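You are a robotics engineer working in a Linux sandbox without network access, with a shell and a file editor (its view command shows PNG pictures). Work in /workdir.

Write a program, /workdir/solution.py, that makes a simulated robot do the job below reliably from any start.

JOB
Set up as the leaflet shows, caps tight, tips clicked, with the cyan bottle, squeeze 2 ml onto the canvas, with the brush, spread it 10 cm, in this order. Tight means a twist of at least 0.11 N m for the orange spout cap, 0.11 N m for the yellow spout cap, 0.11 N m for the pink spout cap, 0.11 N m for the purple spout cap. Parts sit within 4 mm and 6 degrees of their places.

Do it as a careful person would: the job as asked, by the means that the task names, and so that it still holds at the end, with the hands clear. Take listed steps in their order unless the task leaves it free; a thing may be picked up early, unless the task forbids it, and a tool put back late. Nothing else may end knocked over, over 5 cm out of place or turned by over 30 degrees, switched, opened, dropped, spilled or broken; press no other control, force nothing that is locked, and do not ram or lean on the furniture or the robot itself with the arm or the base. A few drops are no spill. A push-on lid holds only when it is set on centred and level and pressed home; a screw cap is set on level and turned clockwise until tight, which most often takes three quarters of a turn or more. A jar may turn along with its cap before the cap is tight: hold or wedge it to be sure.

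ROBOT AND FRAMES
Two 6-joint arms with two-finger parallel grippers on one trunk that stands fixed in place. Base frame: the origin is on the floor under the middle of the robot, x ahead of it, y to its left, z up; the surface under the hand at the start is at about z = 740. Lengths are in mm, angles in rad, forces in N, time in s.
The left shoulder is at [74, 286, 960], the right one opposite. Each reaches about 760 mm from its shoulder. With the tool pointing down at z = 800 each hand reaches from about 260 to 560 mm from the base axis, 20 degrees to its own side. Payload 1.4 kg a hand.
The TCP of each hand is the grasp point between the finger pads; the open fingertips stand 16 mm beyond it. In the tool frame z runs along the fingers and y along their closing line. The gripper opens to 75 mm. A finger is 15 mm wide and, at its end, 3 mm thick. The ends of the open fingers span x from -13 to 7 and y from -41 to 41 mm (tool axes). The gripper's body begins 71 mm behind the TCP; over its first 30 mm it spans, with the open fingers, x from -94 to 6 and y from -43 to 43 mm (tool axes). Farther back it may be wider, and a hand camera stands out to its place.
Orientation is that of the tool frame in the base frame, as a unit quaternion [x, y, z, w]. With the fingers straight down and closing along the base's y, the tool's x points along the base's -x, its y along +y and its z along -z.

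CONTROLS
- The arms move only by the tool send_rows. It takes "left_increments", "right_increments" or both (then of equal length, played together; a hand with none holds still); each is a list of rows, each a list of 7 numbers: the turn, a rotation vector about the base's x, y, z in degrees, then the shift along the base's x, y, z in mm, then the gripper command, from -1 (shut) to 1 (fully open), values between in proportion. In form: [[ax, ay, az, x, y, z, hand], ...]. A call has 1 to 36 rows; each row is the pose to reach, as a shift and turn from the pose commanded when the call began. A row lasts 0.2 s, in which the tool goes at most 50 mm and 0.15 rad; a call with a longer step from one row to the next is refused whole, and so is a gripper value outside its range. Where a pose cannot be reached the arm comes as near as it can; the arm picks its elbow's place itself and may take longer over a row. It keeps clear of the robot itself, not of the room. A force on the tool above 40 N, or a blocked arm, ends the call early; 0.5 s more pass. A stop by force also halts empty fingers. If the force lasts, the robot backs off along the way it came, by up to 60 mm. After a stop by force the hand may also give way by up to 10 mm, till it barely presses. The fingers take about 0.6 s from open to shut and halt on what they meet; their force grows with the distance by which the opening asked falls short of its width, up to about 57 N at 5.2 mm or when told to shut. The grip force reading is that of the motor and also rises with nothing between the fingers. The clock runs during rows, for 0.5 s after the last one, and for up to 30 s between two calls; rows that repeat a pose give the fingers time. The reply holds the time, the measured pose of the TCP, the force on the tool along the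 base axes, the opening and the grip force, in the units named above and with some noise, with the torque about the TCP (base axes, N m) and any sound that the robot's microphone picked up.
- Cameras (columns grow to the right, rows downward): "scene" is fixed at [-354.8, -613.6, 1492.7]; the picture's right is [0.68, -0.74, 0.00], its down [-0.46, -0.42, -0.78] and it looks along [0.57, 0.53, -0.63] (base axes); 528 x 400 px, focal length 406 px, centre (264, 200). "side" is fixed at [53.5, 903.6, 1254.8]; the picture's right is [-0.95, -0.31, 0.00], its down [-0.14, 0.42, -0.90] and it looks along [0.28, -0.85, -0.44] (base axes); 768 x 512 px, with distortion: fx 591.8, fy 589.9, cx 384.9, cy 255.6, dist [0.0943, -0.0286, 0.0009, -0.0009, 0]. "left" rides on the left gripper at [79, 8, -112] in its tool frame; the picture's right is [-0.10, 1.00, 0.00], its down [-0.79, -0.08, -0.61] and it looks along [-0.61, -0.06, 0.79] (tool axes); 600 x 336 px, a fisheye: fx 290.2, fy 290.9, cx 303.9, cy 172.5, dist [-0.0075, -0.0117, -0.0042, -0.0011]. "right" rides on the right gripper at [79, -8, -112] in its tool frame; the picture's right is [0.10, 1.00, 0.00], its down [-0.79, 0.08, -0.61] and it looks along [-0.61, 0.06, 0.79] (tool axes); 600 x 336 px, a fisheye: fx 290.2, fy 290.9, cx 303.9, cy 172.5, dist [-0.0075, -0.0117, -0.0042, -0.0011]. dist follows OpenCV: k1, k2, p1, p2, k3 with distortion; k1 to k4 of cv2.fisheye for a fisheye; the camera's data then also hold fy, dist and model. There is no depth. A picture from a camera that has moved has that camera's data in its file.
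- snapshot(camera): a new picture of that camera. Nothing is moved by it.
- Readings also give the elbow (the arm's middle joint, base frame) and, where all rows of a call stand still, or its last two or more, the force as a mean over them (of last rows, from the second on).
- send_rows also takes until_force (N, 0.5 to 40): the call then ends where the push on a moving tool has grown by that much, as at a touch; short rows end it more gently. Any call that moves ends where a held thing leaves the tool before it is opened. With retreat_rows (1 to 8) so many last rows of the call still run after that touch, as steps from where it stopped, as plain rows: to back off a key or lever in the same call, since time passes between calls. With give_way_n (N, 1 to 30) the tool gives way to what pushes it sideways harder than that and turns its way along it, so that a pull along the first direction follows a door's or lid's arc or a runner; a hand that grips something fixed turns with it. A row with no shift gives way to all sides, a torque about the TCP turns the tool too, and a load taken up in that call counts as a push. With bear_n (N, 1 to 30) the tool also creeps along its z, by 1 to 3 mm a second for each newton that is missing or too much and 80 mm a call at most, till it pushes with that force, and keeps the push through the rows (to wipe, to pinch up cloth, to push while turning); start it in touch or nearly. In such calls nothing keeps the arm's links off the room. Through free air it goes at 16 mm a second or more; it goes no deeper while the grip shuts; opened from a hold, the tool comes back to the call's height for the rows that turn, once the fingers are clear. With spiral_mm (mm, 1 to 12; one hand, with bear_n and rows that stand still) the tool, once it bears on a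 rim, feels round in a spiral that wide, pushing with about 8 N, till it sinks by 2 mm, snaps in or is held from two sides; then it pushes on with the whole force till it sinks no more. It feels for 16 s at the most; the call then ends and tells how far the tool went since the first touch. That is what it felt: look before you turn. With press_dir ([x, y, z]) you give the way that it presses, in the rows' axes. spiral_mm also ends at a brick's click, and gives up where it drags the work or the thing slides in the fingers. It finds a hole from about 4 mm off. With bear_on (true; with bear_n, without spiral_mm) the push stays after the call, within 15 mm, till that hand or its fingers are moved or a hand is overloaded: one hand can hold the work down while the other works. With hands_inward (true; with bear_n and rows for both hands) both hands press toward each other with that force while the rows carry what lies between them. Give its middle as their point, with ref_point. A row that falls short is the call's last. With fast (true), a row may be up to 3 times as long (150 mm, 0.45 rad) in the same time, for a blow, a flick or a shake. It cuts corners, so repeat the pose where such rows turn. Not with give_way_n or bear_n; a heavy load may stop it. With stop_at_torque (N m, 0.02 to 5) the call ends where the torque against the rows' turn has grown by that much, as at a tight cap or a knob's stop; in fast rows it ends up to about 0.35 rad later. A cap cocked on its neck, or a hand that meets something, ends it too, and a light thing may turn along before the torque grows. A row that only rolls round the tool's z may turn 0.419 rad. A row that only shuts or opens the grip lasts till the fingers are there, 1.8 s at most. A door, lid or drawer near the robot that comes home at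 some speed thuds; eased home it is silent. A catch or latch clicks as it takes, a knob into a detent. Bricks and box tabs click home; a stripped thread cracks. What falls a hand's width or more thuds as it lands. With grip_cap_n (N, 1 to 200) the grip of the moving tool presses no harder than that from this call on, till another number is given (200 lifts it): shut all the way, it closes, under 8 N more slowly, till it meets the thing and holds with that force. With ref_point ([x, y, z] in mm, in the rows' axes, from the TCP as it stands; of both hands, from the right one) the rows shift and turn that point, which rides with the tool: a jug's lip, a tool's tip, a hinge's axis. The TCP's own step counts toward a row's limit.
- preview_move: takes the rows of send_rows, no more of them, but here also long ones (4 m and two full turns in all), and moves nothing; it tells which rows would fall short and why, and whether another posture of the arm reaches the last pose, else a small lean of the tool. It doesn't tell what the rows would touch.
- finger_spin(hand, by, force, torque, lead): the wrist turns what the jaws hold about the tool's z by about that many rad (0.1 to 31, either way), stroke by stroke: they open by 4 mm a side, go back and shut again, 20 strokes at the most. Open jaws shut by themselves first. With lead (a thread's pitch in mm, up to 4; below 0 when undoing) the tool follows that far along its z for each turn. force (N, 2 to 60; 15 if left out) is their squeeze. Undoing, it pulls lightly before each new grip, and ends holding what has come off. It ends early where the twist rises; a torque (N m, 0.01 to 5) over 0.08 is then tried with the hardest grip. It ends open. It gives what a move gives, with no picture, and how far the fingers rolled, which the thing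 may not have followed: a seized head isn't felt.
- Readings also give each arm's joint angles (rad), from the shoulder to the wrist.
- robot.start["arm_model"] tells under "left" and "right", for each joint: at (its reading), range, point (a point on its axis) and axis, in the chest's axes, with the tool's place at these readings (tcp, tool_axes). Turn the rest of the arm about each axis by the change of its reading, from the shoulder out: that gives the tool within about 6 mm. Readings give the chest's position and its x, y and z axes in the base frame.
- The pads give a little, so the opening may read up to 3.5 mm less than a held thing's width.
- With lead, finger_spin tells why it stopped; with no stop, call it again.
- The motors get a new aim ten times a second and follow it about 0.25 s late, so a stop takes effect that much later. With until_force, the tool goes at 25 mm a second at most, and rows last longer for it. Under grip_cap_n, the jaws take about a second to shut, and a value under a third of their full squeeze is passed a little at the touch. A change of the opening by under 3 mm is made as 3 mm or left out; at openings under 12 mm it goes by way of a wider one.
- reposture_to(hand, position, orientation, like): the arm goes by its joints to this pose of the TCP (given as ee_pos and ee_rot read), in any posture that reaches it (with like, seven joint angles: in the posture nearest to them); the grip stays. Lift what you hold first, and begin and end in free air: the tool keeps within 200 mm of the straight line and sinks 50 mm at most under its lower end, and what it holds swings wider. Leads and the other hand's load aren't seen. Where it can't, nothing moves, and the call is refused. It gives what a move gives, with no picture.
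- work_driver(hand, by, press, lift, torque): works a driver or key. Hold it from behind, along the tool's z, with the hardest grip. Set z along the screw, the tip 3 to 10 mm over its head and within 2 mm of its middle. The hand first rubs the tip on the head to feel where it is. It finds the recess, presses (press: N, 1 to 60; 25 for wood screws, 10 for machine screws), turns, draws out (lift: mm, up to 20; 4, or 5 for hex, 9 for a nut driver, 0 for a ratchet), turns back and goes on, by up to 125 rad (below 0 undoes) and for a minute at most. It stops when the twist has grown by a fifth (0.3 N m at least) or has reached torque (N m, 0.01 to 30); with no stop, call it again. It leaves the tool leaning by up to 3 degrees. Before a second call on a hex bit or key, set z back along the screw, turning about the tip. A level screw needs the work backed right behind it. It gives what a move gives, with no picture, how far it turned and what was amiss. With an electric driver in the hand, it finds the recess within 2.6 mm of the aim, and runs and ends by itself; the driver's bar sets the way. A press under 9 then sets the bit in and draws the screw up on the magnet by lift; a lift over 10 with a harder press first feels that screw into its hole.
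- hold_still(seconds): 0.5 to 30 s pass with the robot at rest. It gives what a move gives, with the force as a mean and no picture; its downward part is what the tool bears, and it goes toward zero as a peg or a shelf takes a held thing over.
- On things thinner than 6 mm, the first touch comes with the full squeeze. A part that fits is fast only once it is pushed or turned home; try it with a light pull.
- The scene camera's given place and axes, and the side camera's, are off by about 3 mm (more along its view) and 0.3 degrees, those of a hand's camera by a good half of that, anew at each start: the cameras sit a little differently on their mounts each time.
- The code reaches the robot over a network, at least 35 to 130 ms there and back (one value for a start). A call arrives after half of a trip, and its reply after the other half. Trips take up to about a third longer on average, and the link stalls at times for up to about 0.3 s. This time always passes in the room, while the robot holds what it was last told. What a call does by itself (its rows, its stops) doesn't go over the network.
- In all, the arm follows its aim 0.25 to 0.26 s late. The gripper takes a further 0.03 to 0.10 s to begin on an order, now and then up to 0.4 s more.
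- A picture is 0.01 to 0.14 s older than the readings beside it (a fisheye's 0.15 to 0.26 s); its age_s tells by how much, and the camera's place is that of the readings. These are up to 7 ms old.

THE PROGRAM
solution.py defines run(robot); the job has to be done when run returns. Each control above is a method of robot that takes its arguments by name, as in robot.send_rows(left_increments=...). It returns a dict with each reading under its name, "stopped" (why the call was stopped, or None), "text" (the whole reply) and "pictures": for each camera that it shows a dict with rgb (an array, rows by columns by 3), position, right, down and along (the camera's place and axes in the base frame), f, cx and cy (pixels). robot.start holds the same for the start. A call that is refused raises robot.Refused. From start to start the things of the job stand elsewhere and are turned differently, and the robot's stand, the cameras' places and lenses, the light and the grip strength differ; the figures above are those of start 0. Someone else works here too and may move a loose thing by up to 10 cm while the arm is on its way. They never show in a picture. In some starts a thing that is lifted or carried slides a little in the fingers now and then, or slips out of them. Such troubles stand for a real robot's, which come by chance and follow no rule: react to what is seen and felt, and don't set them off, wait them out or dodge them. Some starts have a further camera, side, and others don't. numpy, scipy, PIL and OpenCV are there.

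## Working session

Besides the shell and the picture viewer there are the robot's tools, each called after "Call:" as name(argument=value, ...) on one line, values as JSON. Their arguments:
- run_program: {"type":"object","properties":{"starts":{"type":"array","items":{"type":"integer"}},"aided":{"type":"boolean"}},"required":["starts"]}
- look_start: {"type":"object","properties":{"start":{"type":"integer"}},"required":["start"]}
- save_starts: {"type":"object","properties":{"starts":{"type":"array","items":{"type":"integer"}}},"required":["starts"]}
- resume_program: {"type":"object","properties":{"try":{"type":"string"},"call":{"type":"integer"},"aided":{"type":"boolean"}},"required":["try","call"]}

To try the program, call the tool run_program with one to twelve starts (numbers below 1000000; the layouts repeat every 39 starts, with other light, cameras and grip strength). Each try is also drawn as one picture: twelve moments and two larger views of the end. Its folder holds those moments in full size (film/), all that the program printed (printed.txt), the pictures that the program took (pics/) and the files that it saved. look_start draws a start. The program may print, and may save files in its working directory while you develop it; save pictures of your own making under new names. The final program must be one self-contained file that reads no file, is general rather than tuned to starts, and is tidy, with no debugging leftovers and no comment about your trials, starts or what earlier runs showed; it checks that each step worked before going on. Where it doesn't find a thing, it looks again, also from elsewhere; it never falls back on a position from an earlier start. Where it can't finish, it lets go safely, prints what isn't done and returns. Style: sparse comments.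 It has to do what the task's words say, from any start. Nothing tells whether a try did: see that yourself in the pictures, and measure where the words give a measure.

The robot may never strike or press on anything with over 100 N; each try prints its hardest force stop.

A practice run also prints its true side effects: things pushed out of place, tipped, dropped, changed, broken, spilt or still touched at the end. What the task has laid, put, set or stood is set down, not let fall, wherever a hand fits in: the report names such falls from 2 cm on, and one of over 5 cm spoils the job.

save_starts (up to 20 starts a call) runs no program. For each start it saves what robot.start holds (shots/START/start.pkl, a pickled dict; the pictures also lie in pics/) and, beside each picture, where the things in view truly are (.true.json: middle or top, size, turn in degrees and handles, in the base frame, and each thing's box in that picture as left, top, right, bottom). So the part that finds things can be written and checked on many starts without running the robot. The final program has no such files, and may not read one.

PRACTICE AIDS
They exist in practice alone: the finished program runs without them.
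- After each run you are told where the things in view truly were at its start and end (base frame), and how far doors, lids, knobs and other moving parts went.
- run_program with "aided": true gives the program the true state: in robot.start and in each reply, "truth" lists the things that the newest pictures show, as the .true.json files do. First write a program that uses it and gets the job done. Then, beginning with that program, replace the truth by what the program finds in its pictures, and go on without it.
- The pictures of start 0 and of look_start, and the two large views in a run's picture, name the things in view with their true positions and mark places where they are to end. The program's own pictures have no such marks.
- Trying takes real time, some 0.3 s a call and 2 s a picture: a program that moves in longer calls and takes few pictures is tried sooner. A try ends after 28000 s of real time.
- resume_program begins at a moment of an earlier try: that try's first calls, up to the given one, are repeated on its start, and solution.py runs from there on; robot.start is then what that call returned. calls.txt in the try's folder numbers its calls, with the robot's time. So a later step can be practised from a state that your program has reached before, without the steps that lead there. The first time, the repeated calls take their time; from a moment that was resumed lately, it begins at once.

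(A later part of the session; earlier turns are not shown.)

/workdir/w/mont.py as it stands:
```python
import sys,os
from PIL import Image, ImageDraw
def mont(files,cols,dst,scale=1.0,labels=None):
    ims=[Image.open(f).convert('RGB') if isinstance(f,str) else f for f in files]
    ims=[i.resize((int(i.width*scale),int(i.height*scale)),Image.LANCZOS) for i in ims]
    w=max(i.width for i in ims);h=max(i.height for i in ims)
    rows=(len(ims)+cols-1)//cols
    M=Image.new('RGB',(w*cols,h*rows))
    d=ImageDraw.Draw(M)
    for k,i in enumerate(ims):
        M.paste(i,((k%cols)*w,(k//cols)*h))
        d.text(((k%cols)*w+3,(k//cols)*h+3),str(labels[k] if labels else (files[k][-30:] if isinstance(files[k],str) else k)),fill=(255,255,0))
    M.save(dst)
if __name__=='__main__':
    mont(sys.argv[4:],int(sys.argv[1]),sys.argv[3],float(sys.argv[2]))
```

```bash
cd /workdir/w; cat src/d_arm.py src/e_world.py
```

```text
# ---------------------------------------------------------------- moving an arm

STIFFNESS = np.array([80.0, 80.0, 80.0, 10.0, 10.0, 10.0])
FRICTION = np.array([4.0, 10.0, 10.0, 8.0, 5.0, 4.0]) * 1e-3
FINGER_BALLS = np.array([(3.5, 1.5, 14.5, 2), (-4, 1.5, 12.5, 2), (2.5, 2.5, 3, 3), (-12, 2.5, 1, 3), (1.5, 4, -11, 5),
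                         (-10, 4, -11, 5), (-22, 3, -12, 5), (-2, 8, -28, 10), (-28, 5, -28, 9), (-7, 13, -50, 16),
                         (-35, 10, -52, 16), (-7, 13, -64, 16), (-55, 10, -64, 18)], float)
HAND_BALLS = np.vstack([np.c_[grid((-12, -44, -76), (-26, 0, 26), [-86]), np.full(9, 23)],
                        [(-44, 0, -115, 36), (-44, 0, -150, 38), (8, 0, -113, 13), (32, 0, -113, 12), (56, 0, -113, 12)]])


class Slipped(Failed):
    """The thing has left the fingers."""


def ramp(length, stride):
    """Shares of a way for successive rows, easing in and out."""
    count = max(int(np.ceil(length / stride)), 1)
    speeds = np.r_[0.5, np.ones(count - 1), 0.5] if count < 3 else np.r_[0.35, 0.7, np.ones(count - 2), 0.65, 0.3]
    return np.cumsum(speeds) / speeds.sum()


class Arm:
    """One arm. Its joints are springs, so each aim is wound up against friction and against the load."""

    def __init__(self, robot, calibration, side):
        self.robot, self.calibration, self.side = robot, calibration, side
        self.read(robot.start)
        self.goal, self.aim, self.opening = self.q, self.q, self.gap
        self.heading, self.drift, self.trim, self.bias = np.zeros((4, 6))
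        self.force = np.zeros(3)
        self.held = None

    def read(self, reply):
        pose = rigid(reply[self.side + "_ee_pos"], Rotation.from_quat(reply[self.side + "_ee_rot"]).as_matrix())
        self.q = solve_joints(inverse(FEET[self.side]) @ pose)
        self.gap = reply[self.side + "_finger_gap"]

    @property
    def pose(self):
        return self.calibration.tool(self.side, self.q, self.drift, self.trim)

    @property
    def target(self):
        return self.calibration.tool(self.side, self.goal, self.drift, self.trim)

    def motors(self, poses):
        return self.calibration.motors(self.side, poses, self.drift, self.trim)

    def balls(self, q, gap, load=True):
        """Centres and radii of balls that cover the fingers, the hand, what it holds, and the arm."""
        frames = links(q + self.calibration.joint_error(self.side, q, 0.0) + self.trim)
        shoulder, elbow, pitch, yaw, tool = (self.calibration.foot(self.side) @ frame for frame in frames)
        finger = FINGER_BALLS + (0, gap / 2, 0, 0)
        hand = np.vstack([np.stack([finger, finger * (1, -1, 1, 1)], 1).reshape(-1, 4), HAND_BALLS,
                          np.r_[self.calibration.mount(self.side)[:3, 3], 18]])
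        if load and self.held is not None:
            filling = self.held.balls()
            hand = np.vstack([hand, np.c_[apply(self.held.local, filling[:, :3]), filling[:, 3]]])
        centres = [apply(tool, hand[:, :3]), apply(yaw, [(0, 0, 0), (0, 0, 35)]),
                   apply(pitch, [(0, 0, 0)]), apply(elbow @ turn("y", q[..., 2] - np.pi / 2), grid((0, 60, 120, 180), [0], [50])),
                   apply(shoulder @ turn("y", q[..., 1]), grid([0], [0], (140, 200, 264)))]
        return np.concatenate(centres, -2), np.r_[hand[:, 3], np.full(10, 45.0)]

    def windup(self, q, force):
        """How far the aims must lead the joints for the tool to exert a force."""
        places = links(q[..., None, :] + np.vstack([np.zeros(6), np.eye(6) * 1e-5]))[-1][..., :3, 3]
        return ((places[..., 1:, :] - places[..., :1, :]) * force[..., None, :]).sum(-1) / 1e-2 / STIFFNESS

    def play(self, path, opening=None, force=None, rest=0, **options):
        """Goes through joint angles, one set a row; the force changes evenly on the way. Tells if it got through."""
        force = self.force if force is None else np.asarray(force, float)
        forces = np.linspace(self.force, force, len(path) + 1)[1:]
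        aims = np.array(path) + self.windup(np.array(path), forces) + self.bias
        for aim, q in zip(aims, path):
            step = q - self.goal
            self.heading = np.where(np.abs(step) > 2e-4, np.sign(step), self.heading)
            self.drift, self.goal = np.clip(self.drift + step / 0.0016, -1, 1), q
            aim += FRICTION * self.heading
        self.force = force
        self.opening = self.opening if opening is None else opening
        return self.send(list(aims) + [aims[-1]] * rest, **options)

    def send(self, aims, **options):
        rows, last = [], self.aim
        for aim in np.clip(aims, JOINT_LOW - 0.03, JOINT_HIGH + 0.03):
            step = difference(*links(np.array([aim, last]))[-1])
            rows += list(np.linspace(last, aim, 2 + int(max(norm(step[:3]) / 47, norm(step[3:]) / 0.14)))[1:])
            last = aim
        for part in np.array_split(np.array(rows), 1 + (len(rows) - 1) // 36):
            steps = difference(links(part)[-1], links(self.aim)[-1])
            increments = np.c_[steps[:, 3:] / DEG, steps[:, :3], np.full(len(part), np.clip(self.opening / 37.5 - 1, -1, 1))]
            reply = self.robot.send_rows(**{self.side + "_increments": increments.tolist()}, **options)
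            self.read(reply)
            self.aim = part[-1]
            DEV.sent(self, reply, options)  # dev
            if reply["stopped"]:
                self.aim = self.goal = self.q
                self.heading, self.bias, self.force = np.zeros(6), np.zeros(6), np.zeros(3)
                return False
        return True

    def follow(self, corners, stride=36.0, **options):
        """Goes straight in joint space from corner to corner."""
        corners = np.vstack([self.goal, corners])
        length = np.r_[0, np.cumsum(joint_way(corners[:-1], corners[1:]) + 1e-6)]
        at = ramp(length[-1], stride) * length[-1]
        return self.play(np.stack([np.interp(at, length, c) for c in corners.T], 1), **options)

    def glide(self, pose, stride=12.0, **options):
        """Goes straight to a pose."""
        step = difference(pose, self.target)
        shares = ramp(max(norm(step[:3]), 250 * norm(step[3:])), stride)
        return self.play(self.motors(nudged(self.target, shares[:, None] * step)), **options)

    def settle(self, pose, tolerance=0.6):
        """Works off what the readings show of a miss, joint by joint."""
        for _ in range(5):
            miss = difference(pose, self.pose)
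            DEV.note("settle", miss * (1, 1, 1, 1000, 1000, 1000), (self.motors(pose) - self.q) * 1000, self.heading)  # dev
            if norm(miss[:3] * (1, 1, 0.5)) < tolerance and norm(miss[3:]) < 0.015 * tolerance:
                break
            want = self.motors(pose)
            short = np.where(np.abs(want - self.q) > (0.0006, 0.001, 0.001, 0.002, 0.002, 0.003), want - self.q, 0.0)
            self.bias = self.bias + short * np.where(short * self.heading > 0, 0.9, 0.3)
            self.goal = want - short
            self.play([want], rest=1)

    def grip(self, opening, squeeze=None):
        options = {} if squeeze is None else {"grip_cap_n": squeeze}
        self.opening = opening
        return self.send([self.aim] * (2 if squeeze is None else 5), **options)


def joint_way(a, b):
    """About how far the hand goes between two sets of joint angles."""
    return norm((a - b) * (450, 400, 350, 330, 330, 300))


# ---------------------------------------------------------------- what is known of the room

PARKED = {"left": np.array([0.35, 0.0, 1.6, 1.25, 0.0, 0.0]), "right": np.array([-0.15, 0.0, 1.6, 1.25, 0.0, 0.0])}
SURVEY = {"left": [(290, 90, 960, -35, -5), (290, 240, 960, -20, -8), (280, 380, 960, 10, -8), (420, 250, 960, -60, 25),
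                   (380, 160, 940, -10, 15)],
          "right": [(290, -90, 975, 35, -3), (280, -270, 975, 20, -5), (270, -400, 975, -10, -5), (440, -320, 975, 0, 12),
                    (430, -230, 975, 65, 25), (400, -160, 975, 10, 15)]}


def crowding(clearance):
    return np.where(clearance > 0, (7 / (np.abs(clearance) + 1.5)) ** 2, np.inf)


class World:
    """The arms, the things, and the ways of looking at them and of moving among them."""

    def __init__(self, robot):
        self.robot, self.calibration = robot, Calibration()
        self.arms = [Arm(robot, self.calibration, side) for side in FEET]
        self.tray = Thing("tray", "tray")
        self.tray.put(self.calibration.tray())
        self.canvas, self.brush = Thing("canvas", "canvas", "marble"), Thing("brush", "brush", "orange")
        self.cyan, self.cup = Thing("cyan bottle", "squeeze bottle", "teal"), Thing("drip cup", "cup", "hollow")
        self.risers = [Thing("riser", "riser", "sky") for _ in FRAMES]
        self.bottles, self.caps, self.tips = ([Thing(f"{colour} {kind}", kind, colour) for colour in COLOURS]
                                              for kind in ("bottle", "cap", "tip"))
        self.things = [self.canvas, self.brush, *self.risers, self.cyan, *self.bottles, self.cup, *self.caps, *self.tips]
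        self.fixtures = [self.tray]
        self.plate = Thing("base plate", "room", pieces=[block((-90, 172), (-445, 445), (790, 862))])
        self.plate.put(np.eye(4))
        self.room = [self.plate]
        self.white = {}

    def other(self, arm):
        return self.arms[arm is self.arms[0]]

    def solids(self, *without):
        return [thing for thing in self.fixtures + self.things if thing.local is not None
                and not any(thing is left or thing.rides_on(left) for left in without)]

    def on_table(self, place):
        x, y = apply(inverse(self.tray.pose), place)[0, :2]
        return -215 < x < 400 and abs(y) < 700 and not (-80 < x < 330 and abs(y) < 170)

    # Looking

    def look(self, arm):
        """Takes a picture and learns from the tray in it where the camera is."""
        picture = self.robot.snapshot(camera=arm.side)["pictures"][arm.side]
        arm.q = solve_joints(inverse(FEET[arm.side]) @ View.stated_pose(picture) @ inverse(MOUNTS[arm.side]))
        view = View(picture, *self.calibration.expect(arm.side, arm.q, arm.drift))
        view.arm, view.q, view.drift = arm, arm.q, arm.drift
        view.clear &= 1 - view.silhouette(finger_hulls(arm.gap), 3, self.calibration.mount(arm.side))
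        centres, radii = self.other(arm).balls(self.other(arm).q, self.other(arm).gap)
        for pixel, size in zip(view.project(centres), radii / norm(centres - view.eye) * view.focal[0]):
            cv2.circle(view.clear, tuple(map(int, pixel)), int(1.1 * size) + 2, 0, -1)
        view.white = self.white.get(arm.side, view.white)
        view.placed = self.place_view(view)
        if view.placed:
            arm.trim = self.calibration.trim(arm.side, arm.q, arm.drift, view.pose)
            if arm.side not in self.white and view.balance(apply(self.tray.pose, BARE_TABLE)):
                self.white[arm.side] = view.white
        else:
            view.pose = arm.pose @ self.calibration.mount(arm.side)
            view.doubt = spread(0.7, 0.15)
        DEV.viewed(self, view)  # dev
        return view

    def place_view(self, view):
        """Fits a view to the tray, which may have slid; tells whether that worked."""
        calibration, tray, state = self.calibration, self.tray.pose, (view.arm.side, view.q, view.drift)
        hidden = view.silhouette([hull for thing in self.solids(self.plate) if thing is not self.tray
                                  and norm(thing.pose[:2, 3] - view.eye[:2]) < 700 for hull in thing.hulls()], 2)
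        saved = calibration.covariance.copy()
        best = None
        for slide in (0, 4, 50):
            calibration.loosen_tray(slide, slide / 5)
            view.pose, view.doubt = calibration.expect(*state)
            vague = view.doubt.diagonal()[:3].max() > 3 ** 2 or view.doubt.diagonal()[3:].max() > (0.7 * DEG) ** 2
            start = None
            if view.doubt.diagonal()[:3].max() > 12 ** 2 or view.doubt.diagonal()[3:].max() > (1.2 * DEG) ** 2:
                start = nudged(view.pose, search(lambda x: tray_match(view, tray, nudged(view.pose, x), hidden), view.doubt))
            fit = fit_camera(view, tray, start, hidden, (8, 5, 3, 2) if vague else (5, 3, 2))
            if fit is None:
                break
            step = difference(fit[0], view.pose)
            surprise = step @ np.linalg.solve(view.doubt, step)
            DEV.note("tray", slide, fit[3], surprise, step * (1, 1, 1, 57.3, 57.3, 57.3))  # dev
            if fit[3] > (0.7 if slide > 10 else 0.55) and surprise < 25:
                best = fit
                break
        if best is None:
            calibration.covariance = saved
            view.pose, view.doubt = calibration.expect(*state)
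            return False
        view.doubt = np.linalg.inv(np.linalg.inv(view.doubt) + best[1]) + spread(0.15, 0.03)
        view.pose = calibration.learn(*state, *best[:3])
        self.tray.put(calibration.tray())
        return True

    def level_of(self, thing):
        return TABLE + 50 if thing is self.canvas else TABLE

    def seek(self, thing, views, allowed):
        """Searches the views for a thing; tells whether it was found."""
        others = [other for other in self.solids(thing) if not getattr(other, "lost", False) or other in self.fixtures]
        found = find(thing, views, self.level_of(thing), others, allowed)
        DEV.note("seek", thing.name, found and (found[0], found[1][:3, 3]))  # dev
        if found is None or found[0] < (0.3 if thing is self.cup else 0.45):
            return False
        thing.put(found[1])
        thing.doubt, thing.lost = found[2], False
        return True

    def survey(self):
        """Calibrates both hands on the tray and finds all things."""
        views = []
        for arm in self.arms:
            self.travel(arm, PARKED[arm.side], opening=10, careful=False)
        for arm in self.arms:
            for x, y, z, azimuth, tilt in SURVEY[arm.side]:
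                self.travel(arm, arm.motors(hand_pose((x, y, z), azimuth * DEG, tilt * DEG)), careful=False)
                views.append(self.look(arm))
            self.travel(arm, PARKED[arm.side], careful=False)
        if len(self.white) < 2:
            raise Failed("the tray was not found")
        for view in views:
            view.white, view.cache = self.white[view.arm.side], {}
            view.pose, view.doubt = self.calibration.expect(view.arm.side, view.q, view.drift)
            fit = fit_camera(view, self.tray.pose)
            if fit is not None and fit[3] > 0.55:
                view.pose = fit[0]
        for thing in self.things:
            self.seek(thing, views, self.on_table)
        self.furnish()
        DEV.surveyed(self, views)  # dev

    def furnish(self):
        """Adds the canvas's stand, the wall and the room that the leaflet may take."""
        tray = self.tray.pose
        deepest = max([apply(inverse(tray), thing.pose[:3, 3])[0, 0] for thing in self.things if not thing.lost] + [155])
        wedges = [Piece([(x + dx, y, TABLE + z) for y in ys for dx, z in ((0, 0), (125, 280), (300, 0), (300, 280))])
                  for x, ys in ((183, (-190, 300)), (deepest + 35, (-360, -190)))]
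        behind = Thing("leaflet", "room", pieces=wedges + [block((-300, 500), (-800, -720), (TABLE, 1400))])
        behind.put(tray)
        self.room = [self.plate, behind]
        if not self.canvas.lost:
            stand = Thing("stand", "stand")
            stand.put(self.canvas.pose @ shift(0, 0, -50))
            self.fixtures = [self.tray, stand]

    # Moving

    def clearance(self, arm, q, gap, without=(), load=True, partner=True):
        """The least distance between the arm and the room, for each set of joint angles."""
        centres, radii = arm.balls(q, gap, load)
        above = centres[..., 2] - radii - TABLE
        # The fingertips may go right down to the table.
        above[..., :8] += 12
        least = above.min(-1)
        low, high = centres.min((0, 1)) - 90, centres.max((0, 1)) + 90
        for thing in self.solids(arm, *without) + self.room:
            middle = apply(thing.pose, thing.middle)[0]
            if norm(middle - np.clip(middle, low, high)) < thing.radius:
                least = np.minimum(least, (thing.distance(centres) - radii).min(-1))
        if partner:
            there, sizes = self.other(arm).balls(self.other(arm).q, self.other(arm).gap)
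            apart = cdist(centres.reshape(-1, 3), there[18:]) - sizes[18:]
            least = np.minimum(least, (apart.min(1).reshape(centres.shape[:2]) - radii).min(-1) - 30)
        return least

    def route(self, arm, goal, gap, upright):
        """Corners of a free way in joint space, as short and as roomy as can be found."""
        ends = np.array([arm.goal, goal])
        poses = self.calibration.tool(arm.side, ends)
        inward = (FEET[arm.side][:3, 3] - poses[:, :3, 3]) * (1, 1, 0)
        inward /= norm(inward)[:, None]
        rng = np.random.default_rng(1)
        lifts = grid((0, 35, 80, 130), (0, 35, 80, 130))
        plain = np.zeros((len(lifts), 2, 3))
        plain[..., 2] = lifts
        varied = rng.uniform(0, 120, (40, 2, 1)) * inward + rng.uniform((-25, -25, 20), (25, 25, 220), (40, 2, 3))
        best = np.inf, None
        for offsets in (plain, varied):
            vias = np.clip(arm.motors(shift(*np.moveaxis(offsets, -1, 0)) @ poses), JOINT_LOW + 0.02, JOINT_HIGH - 0.02)
            for pair in vias:
                corners = np.vstack([ends[0], pair, ends[1]])
                length = np.r_[0, np.cumsum(joint_way(corners[:-1], corners[1:]) + 1e-6)]
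                if length[-1] / 100 > best[0]:
                    continue
                at = np.linspace(0, length[-1], 3 + int(length[-1] / 22))[1:-1]
                q = np.stack([np.interp(at, length, c) for c in corners.T], 1)
                allowance = np.clip(18 - 0.3 * np.minimum(at, length[-1] - at), 0, None)
                cost = length[-1] / 100 + 3 * crowding(self.clearance(arm, q, gap) - 10 + allowance).max()
                if upright:
                    cost += (lean(self.calibration.tool(arm.side, q) @ arm.held.local).max() / (14 * DEG)) ** 4
                if cost < best[0]:
                    best = cost, corners[1:]
            if best[0] < joint_way(*ends) / 100 + 4:
                break
        if best[1] is None:
            raise Failed("no free way for the arm")
        return best[1]

    def travel(self, arm, goal, opening=None, careful=True, upright=None, rest=1):
        gap = max(arm.gap, opening or 0)
        upright = arm.held is not None if upright is None else upright
        corners = self.route(arm, goal, gap, upright) if careful else [goal]
        arm.trim, arm.bias = np.zeros(6), np.zeros(6)
        if not arm.follow(corners, 40.0 if arm.held is None else 30.0, opening=opening, rest=rest):
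            raise Failed("the arm was stopped on its way")

    def make_way(self, arm):
        other = self.other(arm)
        if joint_way(other.goal, PARKED[other.side]) > 20:
            self.travel(other, PARKED[other.side], rest=0)
```

```bash
cd /workdir/w; cat build.py devhooks.py x1.py dev.py
```

```text
import sys,glob,re
src=''.join(open(f).read() for f in sorted(glob.glob('/workdir/w/src/*.py')))
if len(sys.argv)>1 and sys.argv[1]=='final':
    src=''.join(l for l in src.splitlines(True) if not l.rstrip().endswith('# dev'))
else:
    src+=open('/workdir/w/devhooks.py').read()+''.join('\n\n'+open(f).read() for f in sys.argv[1:])
compile(src,'solution.py','exec')
open('/workdir/solution.py','w').write(src); print(len(src.splitlines()),'lines')


import pickle, time, os
from PIL import Image, ImageDraw
np.set_printoptions(precision=2, suppress=True, linewidth=200)


class Dev:
    def __init__(self):
        self.log, self.n, self.calls, self.t, self.sends = None, 0, 0, 0, []
        self.quiet = False
    def note(self, *a):
        if self.log is None:
            self.log = open("log.txt", "w")
        print(f"[{self.calls} t{self.t:.0f} c{time.process_time():.0f}]", *[f"{x:.2f}" if isinstance(x, (float, np.floating)) else x for x in a], file=self.log, flush=True)
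    def sent(self, arm, reply, options):
        self.t = reply["t"]
        s = arm.side
        self.note("  sent", s[0], "lag", ((arm.aim - arm.q) * 1000).round(), "miss", difference(arm.target, arm.pose)[:3].round(1), "gap", arm.gap, "gf", reply[s + "_grip_force"],
                  "F", reply.get(s + "_mean force", reply[s + "_ft_force"]), "T", reply[s + "_wrist_torque"], options or "", reply["stopped"] or "")
        extra = [l for l in reply["text"].split("\n") if not l.startswith(("t:", "left_", "right_", "chest ", "left joints", "right joints")) and l.strip()]
        if extra and extra != [reply["stopped"]]:
            self.note("  TEXT", extra)
    def viewed(self, world, view):
        self.n += 1
        view.n = self.n
        self.note("view", self.n, view.arm.side, "placed" if view.placed else "-", "tray", world.calibration.x[-3:] * (1, 1, 57.3))
    def draw(self, world, view, tag="", things=None, scale=1.5):
        im = Image.fromarray(view.rgb).resize((int(view.rgb.shape[1] * scale), int(view.rgb.shape[0] * scale)), Image.BICUBIC)
        d = ImageDraw.Draw(im)
        for t in things or world.things:
            if t.local is None or norm(t.pose[:3, 3] - view.eye) > 700: continue
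            for paint, pts, n, dep in outline(view, t, t.pose, world.solids() if things else ()):
                for x, y in (view.project(apply(t.pose, pts)) + 0.5) * scale - 0.5: d.point((x, y), fill=(255, 0, 0) if t.lost else (0, 255, 0))
        P = apply(world.tray.pose, TRAY_POINTS)
        for x, y in (view.project(P)[view.sees(P)] + 0.5) * scale - 0.5: d.point((x, y), fill=(255, 255, 0))
        im = im.rotate(180) if view.fisheye else im
        ImageDraw.Draw(im).text((5, 20), f"{view.n} {tag}", fill=(255, 255, 0))
        os.makedirs("v", exist_ok=True); im.save(f"v/{view.n:03d}.jpg", quality=88)
    def surveyed(self, world, views):
        for v in views: self.draw(world, v, "survey")
        for t in world.things: self.note(t.name, None if t.lost else (t.pose[:3, 3], heading(t.pose) / DEG))
        for side in FEET: self.note(side, world.calibration.part(side)[:18] / DEG, world.calibration.part(side)[18:24], world.calibration.part(side)[24:] / DEG)
    def save(self, world, name):
        pickle.dump(dict(state=freeze(world), calls=self.calls, n=self.n), open(f"state_{name}.pkl", "wb"))
        self.note("SAVED", name, "call", self.calls)


def freeze(obj):
    import io
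    class P(pickle.Pickler):
        def persistent_id(self, o):
            if isinstance(o, Counting): return "robot"
            if isinstance(o, type) and globals().get(o.__name__) is o and o.__module__ == __name__: return "class " + o.__name__
    b = io.BytesIO(); P(b).dump(obj); return b.getvalue()


def thaw(path, robot=None):
    import io
    D = pickle.load(open(path, "rb"))
    class U(pickle.Unpickler):
        def persistent_load(self, pid): return robot if pid == "robot" else globals()[pid[6:]]
    DEV.calls, DEV.n = D["calls"], D["n"]
    return U(io.BytesIO(D["state"])).load()


class Counting:
    """Counts the calls and keeps the replies for a replay."""
    def __init__(self, robot):
        self.robot, self.start, self.Refused = robot, robot.start, robot.Refused
        self.file = open("replies.pkl", "wb")
        self.keep(robot.start, "start", {})
    def keep(self, reply, name, kw):
        slim = dict(reply)
        if name != "start":
            slim["pictures"] = {c: dict(p, rgb=cv2.imencode(".png", p["rgb"])[1]) for c, p in (reply.get("pictures") or {}).items()}
        pickle.dump((name, kw, slim), self.file); self.file.flush()
    def __getattr__(self, name):
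        if name.startswith("__"): raise AttributeError(name)
        def call(**kw):
            reply = getattr(self.robot, name)(**kw)
            DEV.calls += 1
            self.keep(reply, name, kw)
            return reply
        return call


DEV = Dev()
def run(robot):
    w = World(Counting(robot))
    w.survey()
    DEV.save(w, "survey")
    print("lost:", [t.name for t in w.things if t.lost])
import sys,glob,pickle,json
sys.path.insert(0,'/workdir/w')
src=''.join(open(f).read() for f in sorted(glob.glob('/workdir/w/src/*.py')))+open('/workdir/w/devhooks.py').read()
open('/workdir/w/full.py','w').write(src)
from full import *
from truth import truth
from mont import mont
from PIL import Image, ImageDraw
np.set_printoptions(precision=2,suppress=True,linewidth=170)
def load(s): return pickle.load(open(f'/workdir/shots/{s}/start.pkl','rb'))
def true_tray(s):
    c=[t['centre'] for t in truth(s) if t['name']=='canvas'][0]; return shift(c[0]-80.,c[1]-335.,0.)
FOOT=FEET
def lock(cal,h,q,drift,p,gap,white,wide):
    pose,doubt=cal.expect(h,q,drift); v=View(p,pose,doubt); v.hand=h; v.gap=gap; tray=cal.tray()
    v.clear&=1-v.silhouette(finger_hulls(gap),4,MOUNTS[h])
    if h in white: v.white=white[h]
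    st=None; big=np.sqrt(doubt.diagonal()[:3].max())>3 or np.sqrt(doubt.diagonal()[3:].max())>0.7*DEG
    if big: st=nudged(pose,search(lambda x:tray_match(v,tray,nudged(pose,x),v.clear*0),doubt,count=1200 if wide else 300))
    f=fit_camera(v,tray,st,reaches=(8,5,3,2) if big else (5,3,2)); v.share=0 if f is None else f[3]; v.step=np.zeros(6)
    if v.share>0.5:
        v.step=difference(f[0],pose)*[1,1,1,57.3,57.3,57.3]
        v.pose=cal.learn(h,q,drift,*f[:3]); v.doubt=np.linalg.inv(np.linalg.inv(doubt)+f[1])
        if h not in white and v.balance(apply(cal.tray(),BARE_TABLE)): white[h]=v.white
    v.q=q; v.drift=drift
    return v
def old_views(run,s,verbose=False):
    D=pickle.load(open(f'/workdir/runs/{run}/data.pkl','rb'))
    cal=Calibration(); white={}
    for rnd in range(2):
        out=[]; prev={}; cal.covariance=np.diag(cal.SCALE**2) if rnd==0 else cal.covariance
        for i,p in enumerate(D['pics']):
            h=p['cam']
            if h not in FEET: continue
            L=D['log'][p['log']]; q=solve_joints(inverse(FEET[h])@View.stated_pose(p)@inverse(MOUNTS[h]))
            drift=np.clip((q-prev.get(h,q))/0.01,-1,1); prev[h]=q
            v=lock(cal,h,q,drift,p,L[h+'_finger_gap'],white,i==0); v.i=i; out.append(v)
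            if verbose and rnd==0: print(i,h,'share %.2f'%v.share,v.step,cal.x[-3:]*[1,1,57.3])
    return out,cal
def true_things(s,T=None):
    out=[]
    for t in T or truth(s):
        n=t['name']; w=n.split()
        kind,paint={'stool':('riser','sky'),'canvas':('canvas','marble'),'small':('cup','hollow')}.get(w[0]) or (('bottle',w[1]) if w[0]=='short' else (w[2],w[0]))
        th=Thing(n,kind,paint); c=t['centre']
        th.put(shift(c[0],c[1],t['foot_top_z'][0])@turn('z',(t['yaw']+(90 if kind=='canvas' else 0))*DEG)); out.append(th)
    return out
def kit():
    L=[Thing('canvas','canvas','marble'),Thing('brush','brush','orange')]+[Thing(f'riser {i}','riser','sky') for i in range(4)]
    L+=[Thing('cyan bottle','squeeze bottle','teal')]+[Thing(c+' bottle','bottle',c) for c in COLOURS]+[Thing('cup','cup','hollow')]
    return L+[Thing(c+' '+k,k,c) for k in('cap','tip') for c in COLOURS]
def draw(v,things,scale=1.5,others=None):
    im=Image.fromarray(v.rgb).resize((int(v.rgb.shape[1]*scale),int(v.rgb.shape[0]*scale)),Image.BICUBIC); d=ImageDraw.Draw(im)
    for t in things:
        if t.pose is None: continue
        for paint,pts,n,dep in outline(v,t,t.pose,[o for o in (others or things) if o.pose is not None]):
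            for x,y in (v.project(apply(t.pose,pts))+0.5)*scale-0.5: d.point((x,y),fill=(0,255,0))
    return im.rotate(180) if v.fisheye else im
def survey_offline(V,T,verbose=True,s=None):
    tray=Thing('tray','tray'); tray.put(T); known=[tray]; K=kit(); TT=true_things(s) if s is not None else []
    def allowed(p):
        x,y,_=apply(inverse(T),p)[0]; return -200<x<330 and -680<y<600 and not(-87<x and abs(y)<175)
    res=[]
    for t in K:
        t0=time.time(); r=find(t,V,790. if t.kind=='canvas' else TABLE,known,allowed)
        if r is None: res.append((t.name,0,None,None)); verbose and print(t.name,'NONE'); continue
        if r[0]>0.3: t.put(r[1]); t.doubt=r[2]; known.append(t)
        c=[u for u in TT if u.kind==t.kind and u.paint==t.paint]; e=None
        if c:
            P=true_tray(s)@inverse(T)@r[1]; u=min(c,key=lambda u:norm(u.pose[:2,3]-P[:2,3])); e=np.r_[P[:3,3]-u.pose[:3,3],wrap(heading(P)-heading(u.pose),np.pi/2)/DEG if t.kind in HEADINGS else 0]
        res.append((t.name,r[0],r[1],e))
        if verbose: print(t.name.ljust(14),'%.2f'%r[0],r[1][:3,3].round(1),'%.0f'%(heading(r[1])/DEG),e,np.sqrt(r[2].diagonal()[:2]),'%.2fs'%(time.time()-t0))
    return known,res
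import time
```

Call:
run_program(starts=[0])

```text
start 0: the program ran to its end; ended at 49 s after 26 calls; force stops 0; side effects: none; picture: runs/007_start0/film.png
truly, at the start (base frame, mm): stool riser middle [231.0, 431.0, 770.0], turned -58.0 degrees; stool riser middle [282.0, 268.0, 770.0], turned -108.0 degrees; stool riser middle [311.0, 349.0, 770.0], turned 72.0 degrees; stool riser middle [321.0, 455.0, 770.0], turned 154.0 degrees; canvas middle [460.0, 335.0, 799.0], turned -90.0 degrees; short orange bottle middle [313.0, -545.0, 795.0], turned -40.0 degrees; short yellow bottle middle [398.0, -519.0, 795.0], turned -51.0 degrees; short pink bottle middle [431.0, -245.0, 795.0], turned 34.0 degrees; short purple bottle middle [326.0, -455.0, 795.0], turned -96.0 degrees; small drip cup middle [424.0, -338.0, 770.0], turned 16.0 degrees; orange spout cap middle [219.0, -121.0, 760.0], turned 81.0 degrees; orange spout tip middle [492.0, -219.0, 749.0], turned 100.0 degrees; yellow spout cap middle [542.0, -370.0, 760.0], turned 168.0 degrees; yellow spout tip middle [536.0, -257.0, 749.0], turned 67.0 degrees; pink spout cap middle [241.0, -281.0, 760.0], turned 160.0 degrees; pink spout tip middle [220.0, -212.0, 749.0], turned -64.0 degrees
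truly, at the end (base frame, mm): stool riser middle [231.0, 431.0, 770.0], turned -58.0 degrees; stool riser middle [282.0, 268.0, 770.0], turned -108.0 degrees; stool riser middle [311.0, 349.0, 770.0], turned 72.0 degrees; stool riser middle [321.0, 455.0, 770.0], turned 154.0 degrees; canvas middle [460.0, 335.0, 799.0], turned -90.0 degrees; short orange bottle middle [313.0, -545.0, 795.0], turned -40.0 degrees; short yellow bottle middle [398.0, -519.0, 795.0], turned -51.0 degrees; short pink bottle middle [431.0, -245.0, 795.0], turned 34.0 degrees; short purple bottle middle [326.0, -455.0, 795.0], turned -96.0 degrees; small drip cup middle [424.0, -338.0, 770.0], turned 16.0 degrees; orange spout cap middle [219.0, -121.0, 760.0], turned 81.0 degrees; orange spout tip middle [492.0, -219.0, 749.0], turned 100.0 degrees; yellow spout cap middle [542.0, -370.0, 760.0], turned 168.0 degrees; yellow spout tip middle [536.0, -257.0, 749.0], turned 67.0 degrees; pink spout cap middle [241.0, -281.0, 760.0], turned 160.0 degrees; pink spout tip middle [220.0, -212.0, 749.0], turned -64.0 degrees
lost: []
```

```bash
cd /workdir/runs/007_start0; grep -v "sent" log.txt | cut -c1-220; ls v; cat /workdir/w/mont.py
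```

```text
[4 t10 c1] tray 0 0.96 1.90 [74.28 51.59 -0.28  1.49  0.51  1.51]
[4 t10 c1] view 1 left placed tray [374.95  -0.87  -0.42]
[6 t13 c1] tray 0 0.99 4.26 [ 3.32 -2.55  1.22 -0.22  0.18 -0.11]
[6 t13 c1] view 2 left placed tray [371.66   1.85   0.31]
[8 t16 c1] tray 0 0.96 18.71 [ 1.61  1.3   1.14 -0.5  -0.32 -0.13]
[8 t16 c1] view 3 left placed tray [371.75   0.87   0.36]
[10 t20 c1] tray 0 0.96 4.76 [-1.49 -0.88  1.3   0.14 -0.3  -0.1 ]
[10 t20 c1] view 4 left placed tray [371.8    0.44   0.23]
[12 t24 c1] tray 0 0.95 2.64 [-0.62  0.39 -0.03  0.24  0.12 -0.08]
[12 t24 c1] view 5 left placed tray [371.63   0.59   0.17]
[15 t31 c1] tray 0 0.99 1.06 [-0.2   0.23 -1.71 -1.05 -0.69  2.6 ]
[15 t31 c1] view 6 right placed tray [371.88  -1.    -0.03]
[17 t34 c1] tray 0 0.97 1.84 [-2.84  0.46 -0.2   0.22  0.01  0.15]
[17 t34 c1] view 7 right placed tray [372.96  -1.75   0.27]
[19 t37 c1] tray 0 0.95 3.95 [ 1.44 -0.4  -0.41  0.35 -0.1   0.03]
[19 t37 c1] view 8 right placed tray [372.42  -1.57   0.19]
[21 t40 c1] tray 0 0.91 1.81 [-0.46  0.46  0.28  0.15  0.02 -0.11]
[21 t40 c1] view 9 right placed tray [372.38  -1.79   0.15]
[23 t43 c1] tray 0 0.91 4.16 [-1.81 -0.4  -0.87 -0.02  0.31  0.02]
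[23 t43 c1] view 10 right placed tray [372.41  -1.39   0.15]
[25 t46 c1] tray 0 0.93 1.65 [ 0.22  0.33 -0.48  0.04 -0.21  0.01]
[25 t46 c1] view 11 right placed tray [372.45  -1.39   0.15]
[26 t49 c2] seek canvas (np.float64(0.9440722484665223), array([452.95, 333.72, 789.45]))
[26 t49 c5] seek brush (np.float64(0.9062510031574177), array([237.63,  87.2 , 740.06]))
[26 t49 c6] seek riser (np.float64(0.8158112213391215), array([314.04, 453.24, 739.85]))
[26 t49 c6] seek riser (np.float64(0.8155134957412193), array([304.38, 348.43, 739.96]))
[26 t49 c7] seek riser (np.float64(0.8623217016577246), array([275.24, 267.91, 739.97]))
[26 t49 c7] seek riser (np.float64(0.8262413161957335), array([224.01, 430.59, 739.94]))
[26 t49 c8] seek cyan bottle (np.float64(0.6674424614225115), array([ 332.29, -287.55,  740.1 ]))
[26 t49 c9] seek orange bottle (np.float64(0.6953670819698781), array([ 309.19, -547.15,  739.89]))
[26 t49 c9] seek yellow bottle (np.float64(0.8028140609995241), array([ 392.85, -519.86,  739.95]))
[26 t49 c9] seek pink bottle (np.float64(0.8724742123901641), array([ 425.31, -246.43,  739.78]))
[26 t49 c10] seek purple bottle (np.float64(0.7918827925256249), array([ 321.34, -457.  ,  739.94]))
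[26 t49 c12] seek drip cup (np.float64(0.5646596373581304), array([ 419.12, -338.72,  739.84]))
[26 t49 c13] seek orange cap (np.float64(0.8850771145970298), array([ 212.84, -122.55,  740.03]))
[26 t49 c13] seek yellow cap (np.float64(0.8306586676506541), array([ 536.96, -370.3 ,  739.99]))
[26 t49 c14] seek pink cap (np.float64(0.8627426715413475), array([ 235.57, -282.53,  740.02]))
[26 t49 c14] seek purple cap (np.float64(0.8245194772879282), array([ 288.18, -366.05,  739.98]))
[26 t49 c14] seek orange tip (np.float64(0.7905655482719683), array([ 485.69, -219.96,  739.97]))
[26 t49 c15] seek yellow tip (np.float64(0.7187310881498787), array([ 529.97, -258.1 ,  739.98]))
[26 t49 c15] seek pink tip (np.float64(0.9035549703634009), array([ 214.56, -213.91,  739.97]))
[26 t49 c15] seek purple tip (np.float64(0.6788341887091008), array([ 508.98, -430.44,  739.93]))
[26 t49 c15] canvas (array([452.95, 333.72, 789.45]), np.float64(0.08458209698701856))
[26 t49 c15] brush (array([237.63,  87.2 , 740.06]), np.float64(85.43397349926053))
[26 t49 c15] riser (array([314.04, 453.24, 739.85]), np.float64(64.93628889691487))
[26 t49 c15] riser (array([304.38, 348.43, 739.96]), np.float64(71.99133275891319))
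[26 t49 c15] riser (array([275.24, 267.91, 739.97]), np.float64(72.52606393791399))
[26 t49 c15] riser (array([224.01, 430.59, 739.94]), np.float64(31.720177846158094))
[26 t49 c15] cyan bottle (array([ 332.29, -287.55,  740.1 ]), np.float64(8.125314416427533e-06))
[26 t49 c15] orange bottle (array([ 309.19, -547.15,  739.89]), np.float64(7.100660672950698e-06))
[26 t49 c15] yellow bottle (array([ 392.85, -519.86,  739.95]), np.float64(-2.988191110362968e-06))
[26 t49 c15] pink bottle (array([ 425.31, -246.43,  739.78]), np.float64(-1.0076002383860194e-05))
[26 t49 c15] purple bottle (array([ 321.34, -457.  ,  739.94]), np.float64(1.8610725589628874e-05))
[26 t49 c15] drip cup (array([ 419.12, -338.72,  739.84]), np.float64(-6.579737060793439e-05))
[26 t49 c15] orange cap (array([ 212.84, -122.55,  740.03]), np.float64(-3.982446991923378e-06))
[26 t49 c15] yellow cap (array([ 536.96, -370.3 ,  739.99]), np.float64(2.2989371897203188e-05))
[26 t49 c15] pink cap (array([ 235.57, -282.53,  740.02]), np.float64(1.9370379711339112e-05))
[26 t49 c15] purple cap (array([ 288.18, -366.05,  739.98]), np.float64(-4.481490668007525e-06))
[26 t49 c15] orange tip (array([ 485.69, -219.96,  739.97]), np.float64(-3.9997432643657684e-07))
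[26 t49 c15] yellow tip (array([ 529.97, -258.1 ,  739.98]), np.float64(4.719181720463048e-06))
[26 t49 c15] pink tip (array([ 214.56, -213.91,  739.97]), np.float64(3.671994732371251e-06))
[26 t49 c15] purple tip (array([ 508.98, -430.44,  739.93]), np.float64(9.405404261575472e-06))
[26 t49 c15] left [ 0.29 -0.49  0.8   0.97  0.19 -1.26  0.    0.1   0.06  0.35  0.22  0.1   0.09 -0.02  0.02 -0.01  0.04  0.04] [ 1.93 -1.45  1.13 -1.21 -0.78 -0.2 ] [-0.1  -0.08  0.02]
[26 t49 c15] right [ 0.31 -0.37  0.43  0.16 -1.16 -2.28  0.    0.04  0.07  0.36  0.2   0.1   0.1   0.01 -0.02 -0.    0.03  0.04] [-0.92  1.86 -3.15 -0.34  0.43 -0.31] [-0.14 -0.18 -0.02]
[26 t49 c15] SAVED survey call 26
001.jpg
002.jpg
003.jpg
004.jpg
005.jpg
006.jpg
007.jpg
008.jpg
009.jpg
010.jpg
011.jpg
import sys,os
from PIL import Image, ImageDraw
def mont(files,cols,dst,scale=1.0,labels=None):
    ims=[Image.open(f).convert('RGB') if isinstance(f,str) else f for f in files]
    ims=[i.resize((int(i.width*scale),int(i.height*scale)),Image.LANCZOS) for i in ims]
    w=max(i.width for i in ims);h=max(i.height for i in ims)
    rows=(len(ims)+cols-1)//cols
    M=Image.new('RGB',(w*cols,h*rows))
    d=ImageDraw.Draw(M)
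    for k,i in enumerate(ims):
        M.paste(i,((k%cols)*w,(k//cols)*h))
        d.text(((k%cols)*w+3,(k//cols)*h+3),str(labels[k] if labels else (files[k][-30:] if isinstance(files[k],str) else k)),fill=(255,255,0))
    M.save(dst)
if __name__=='__main__':
    mont(sys.argv[4:],int(sys.argv[1]),sys.argv[3],float(sys.argv[2]))
```

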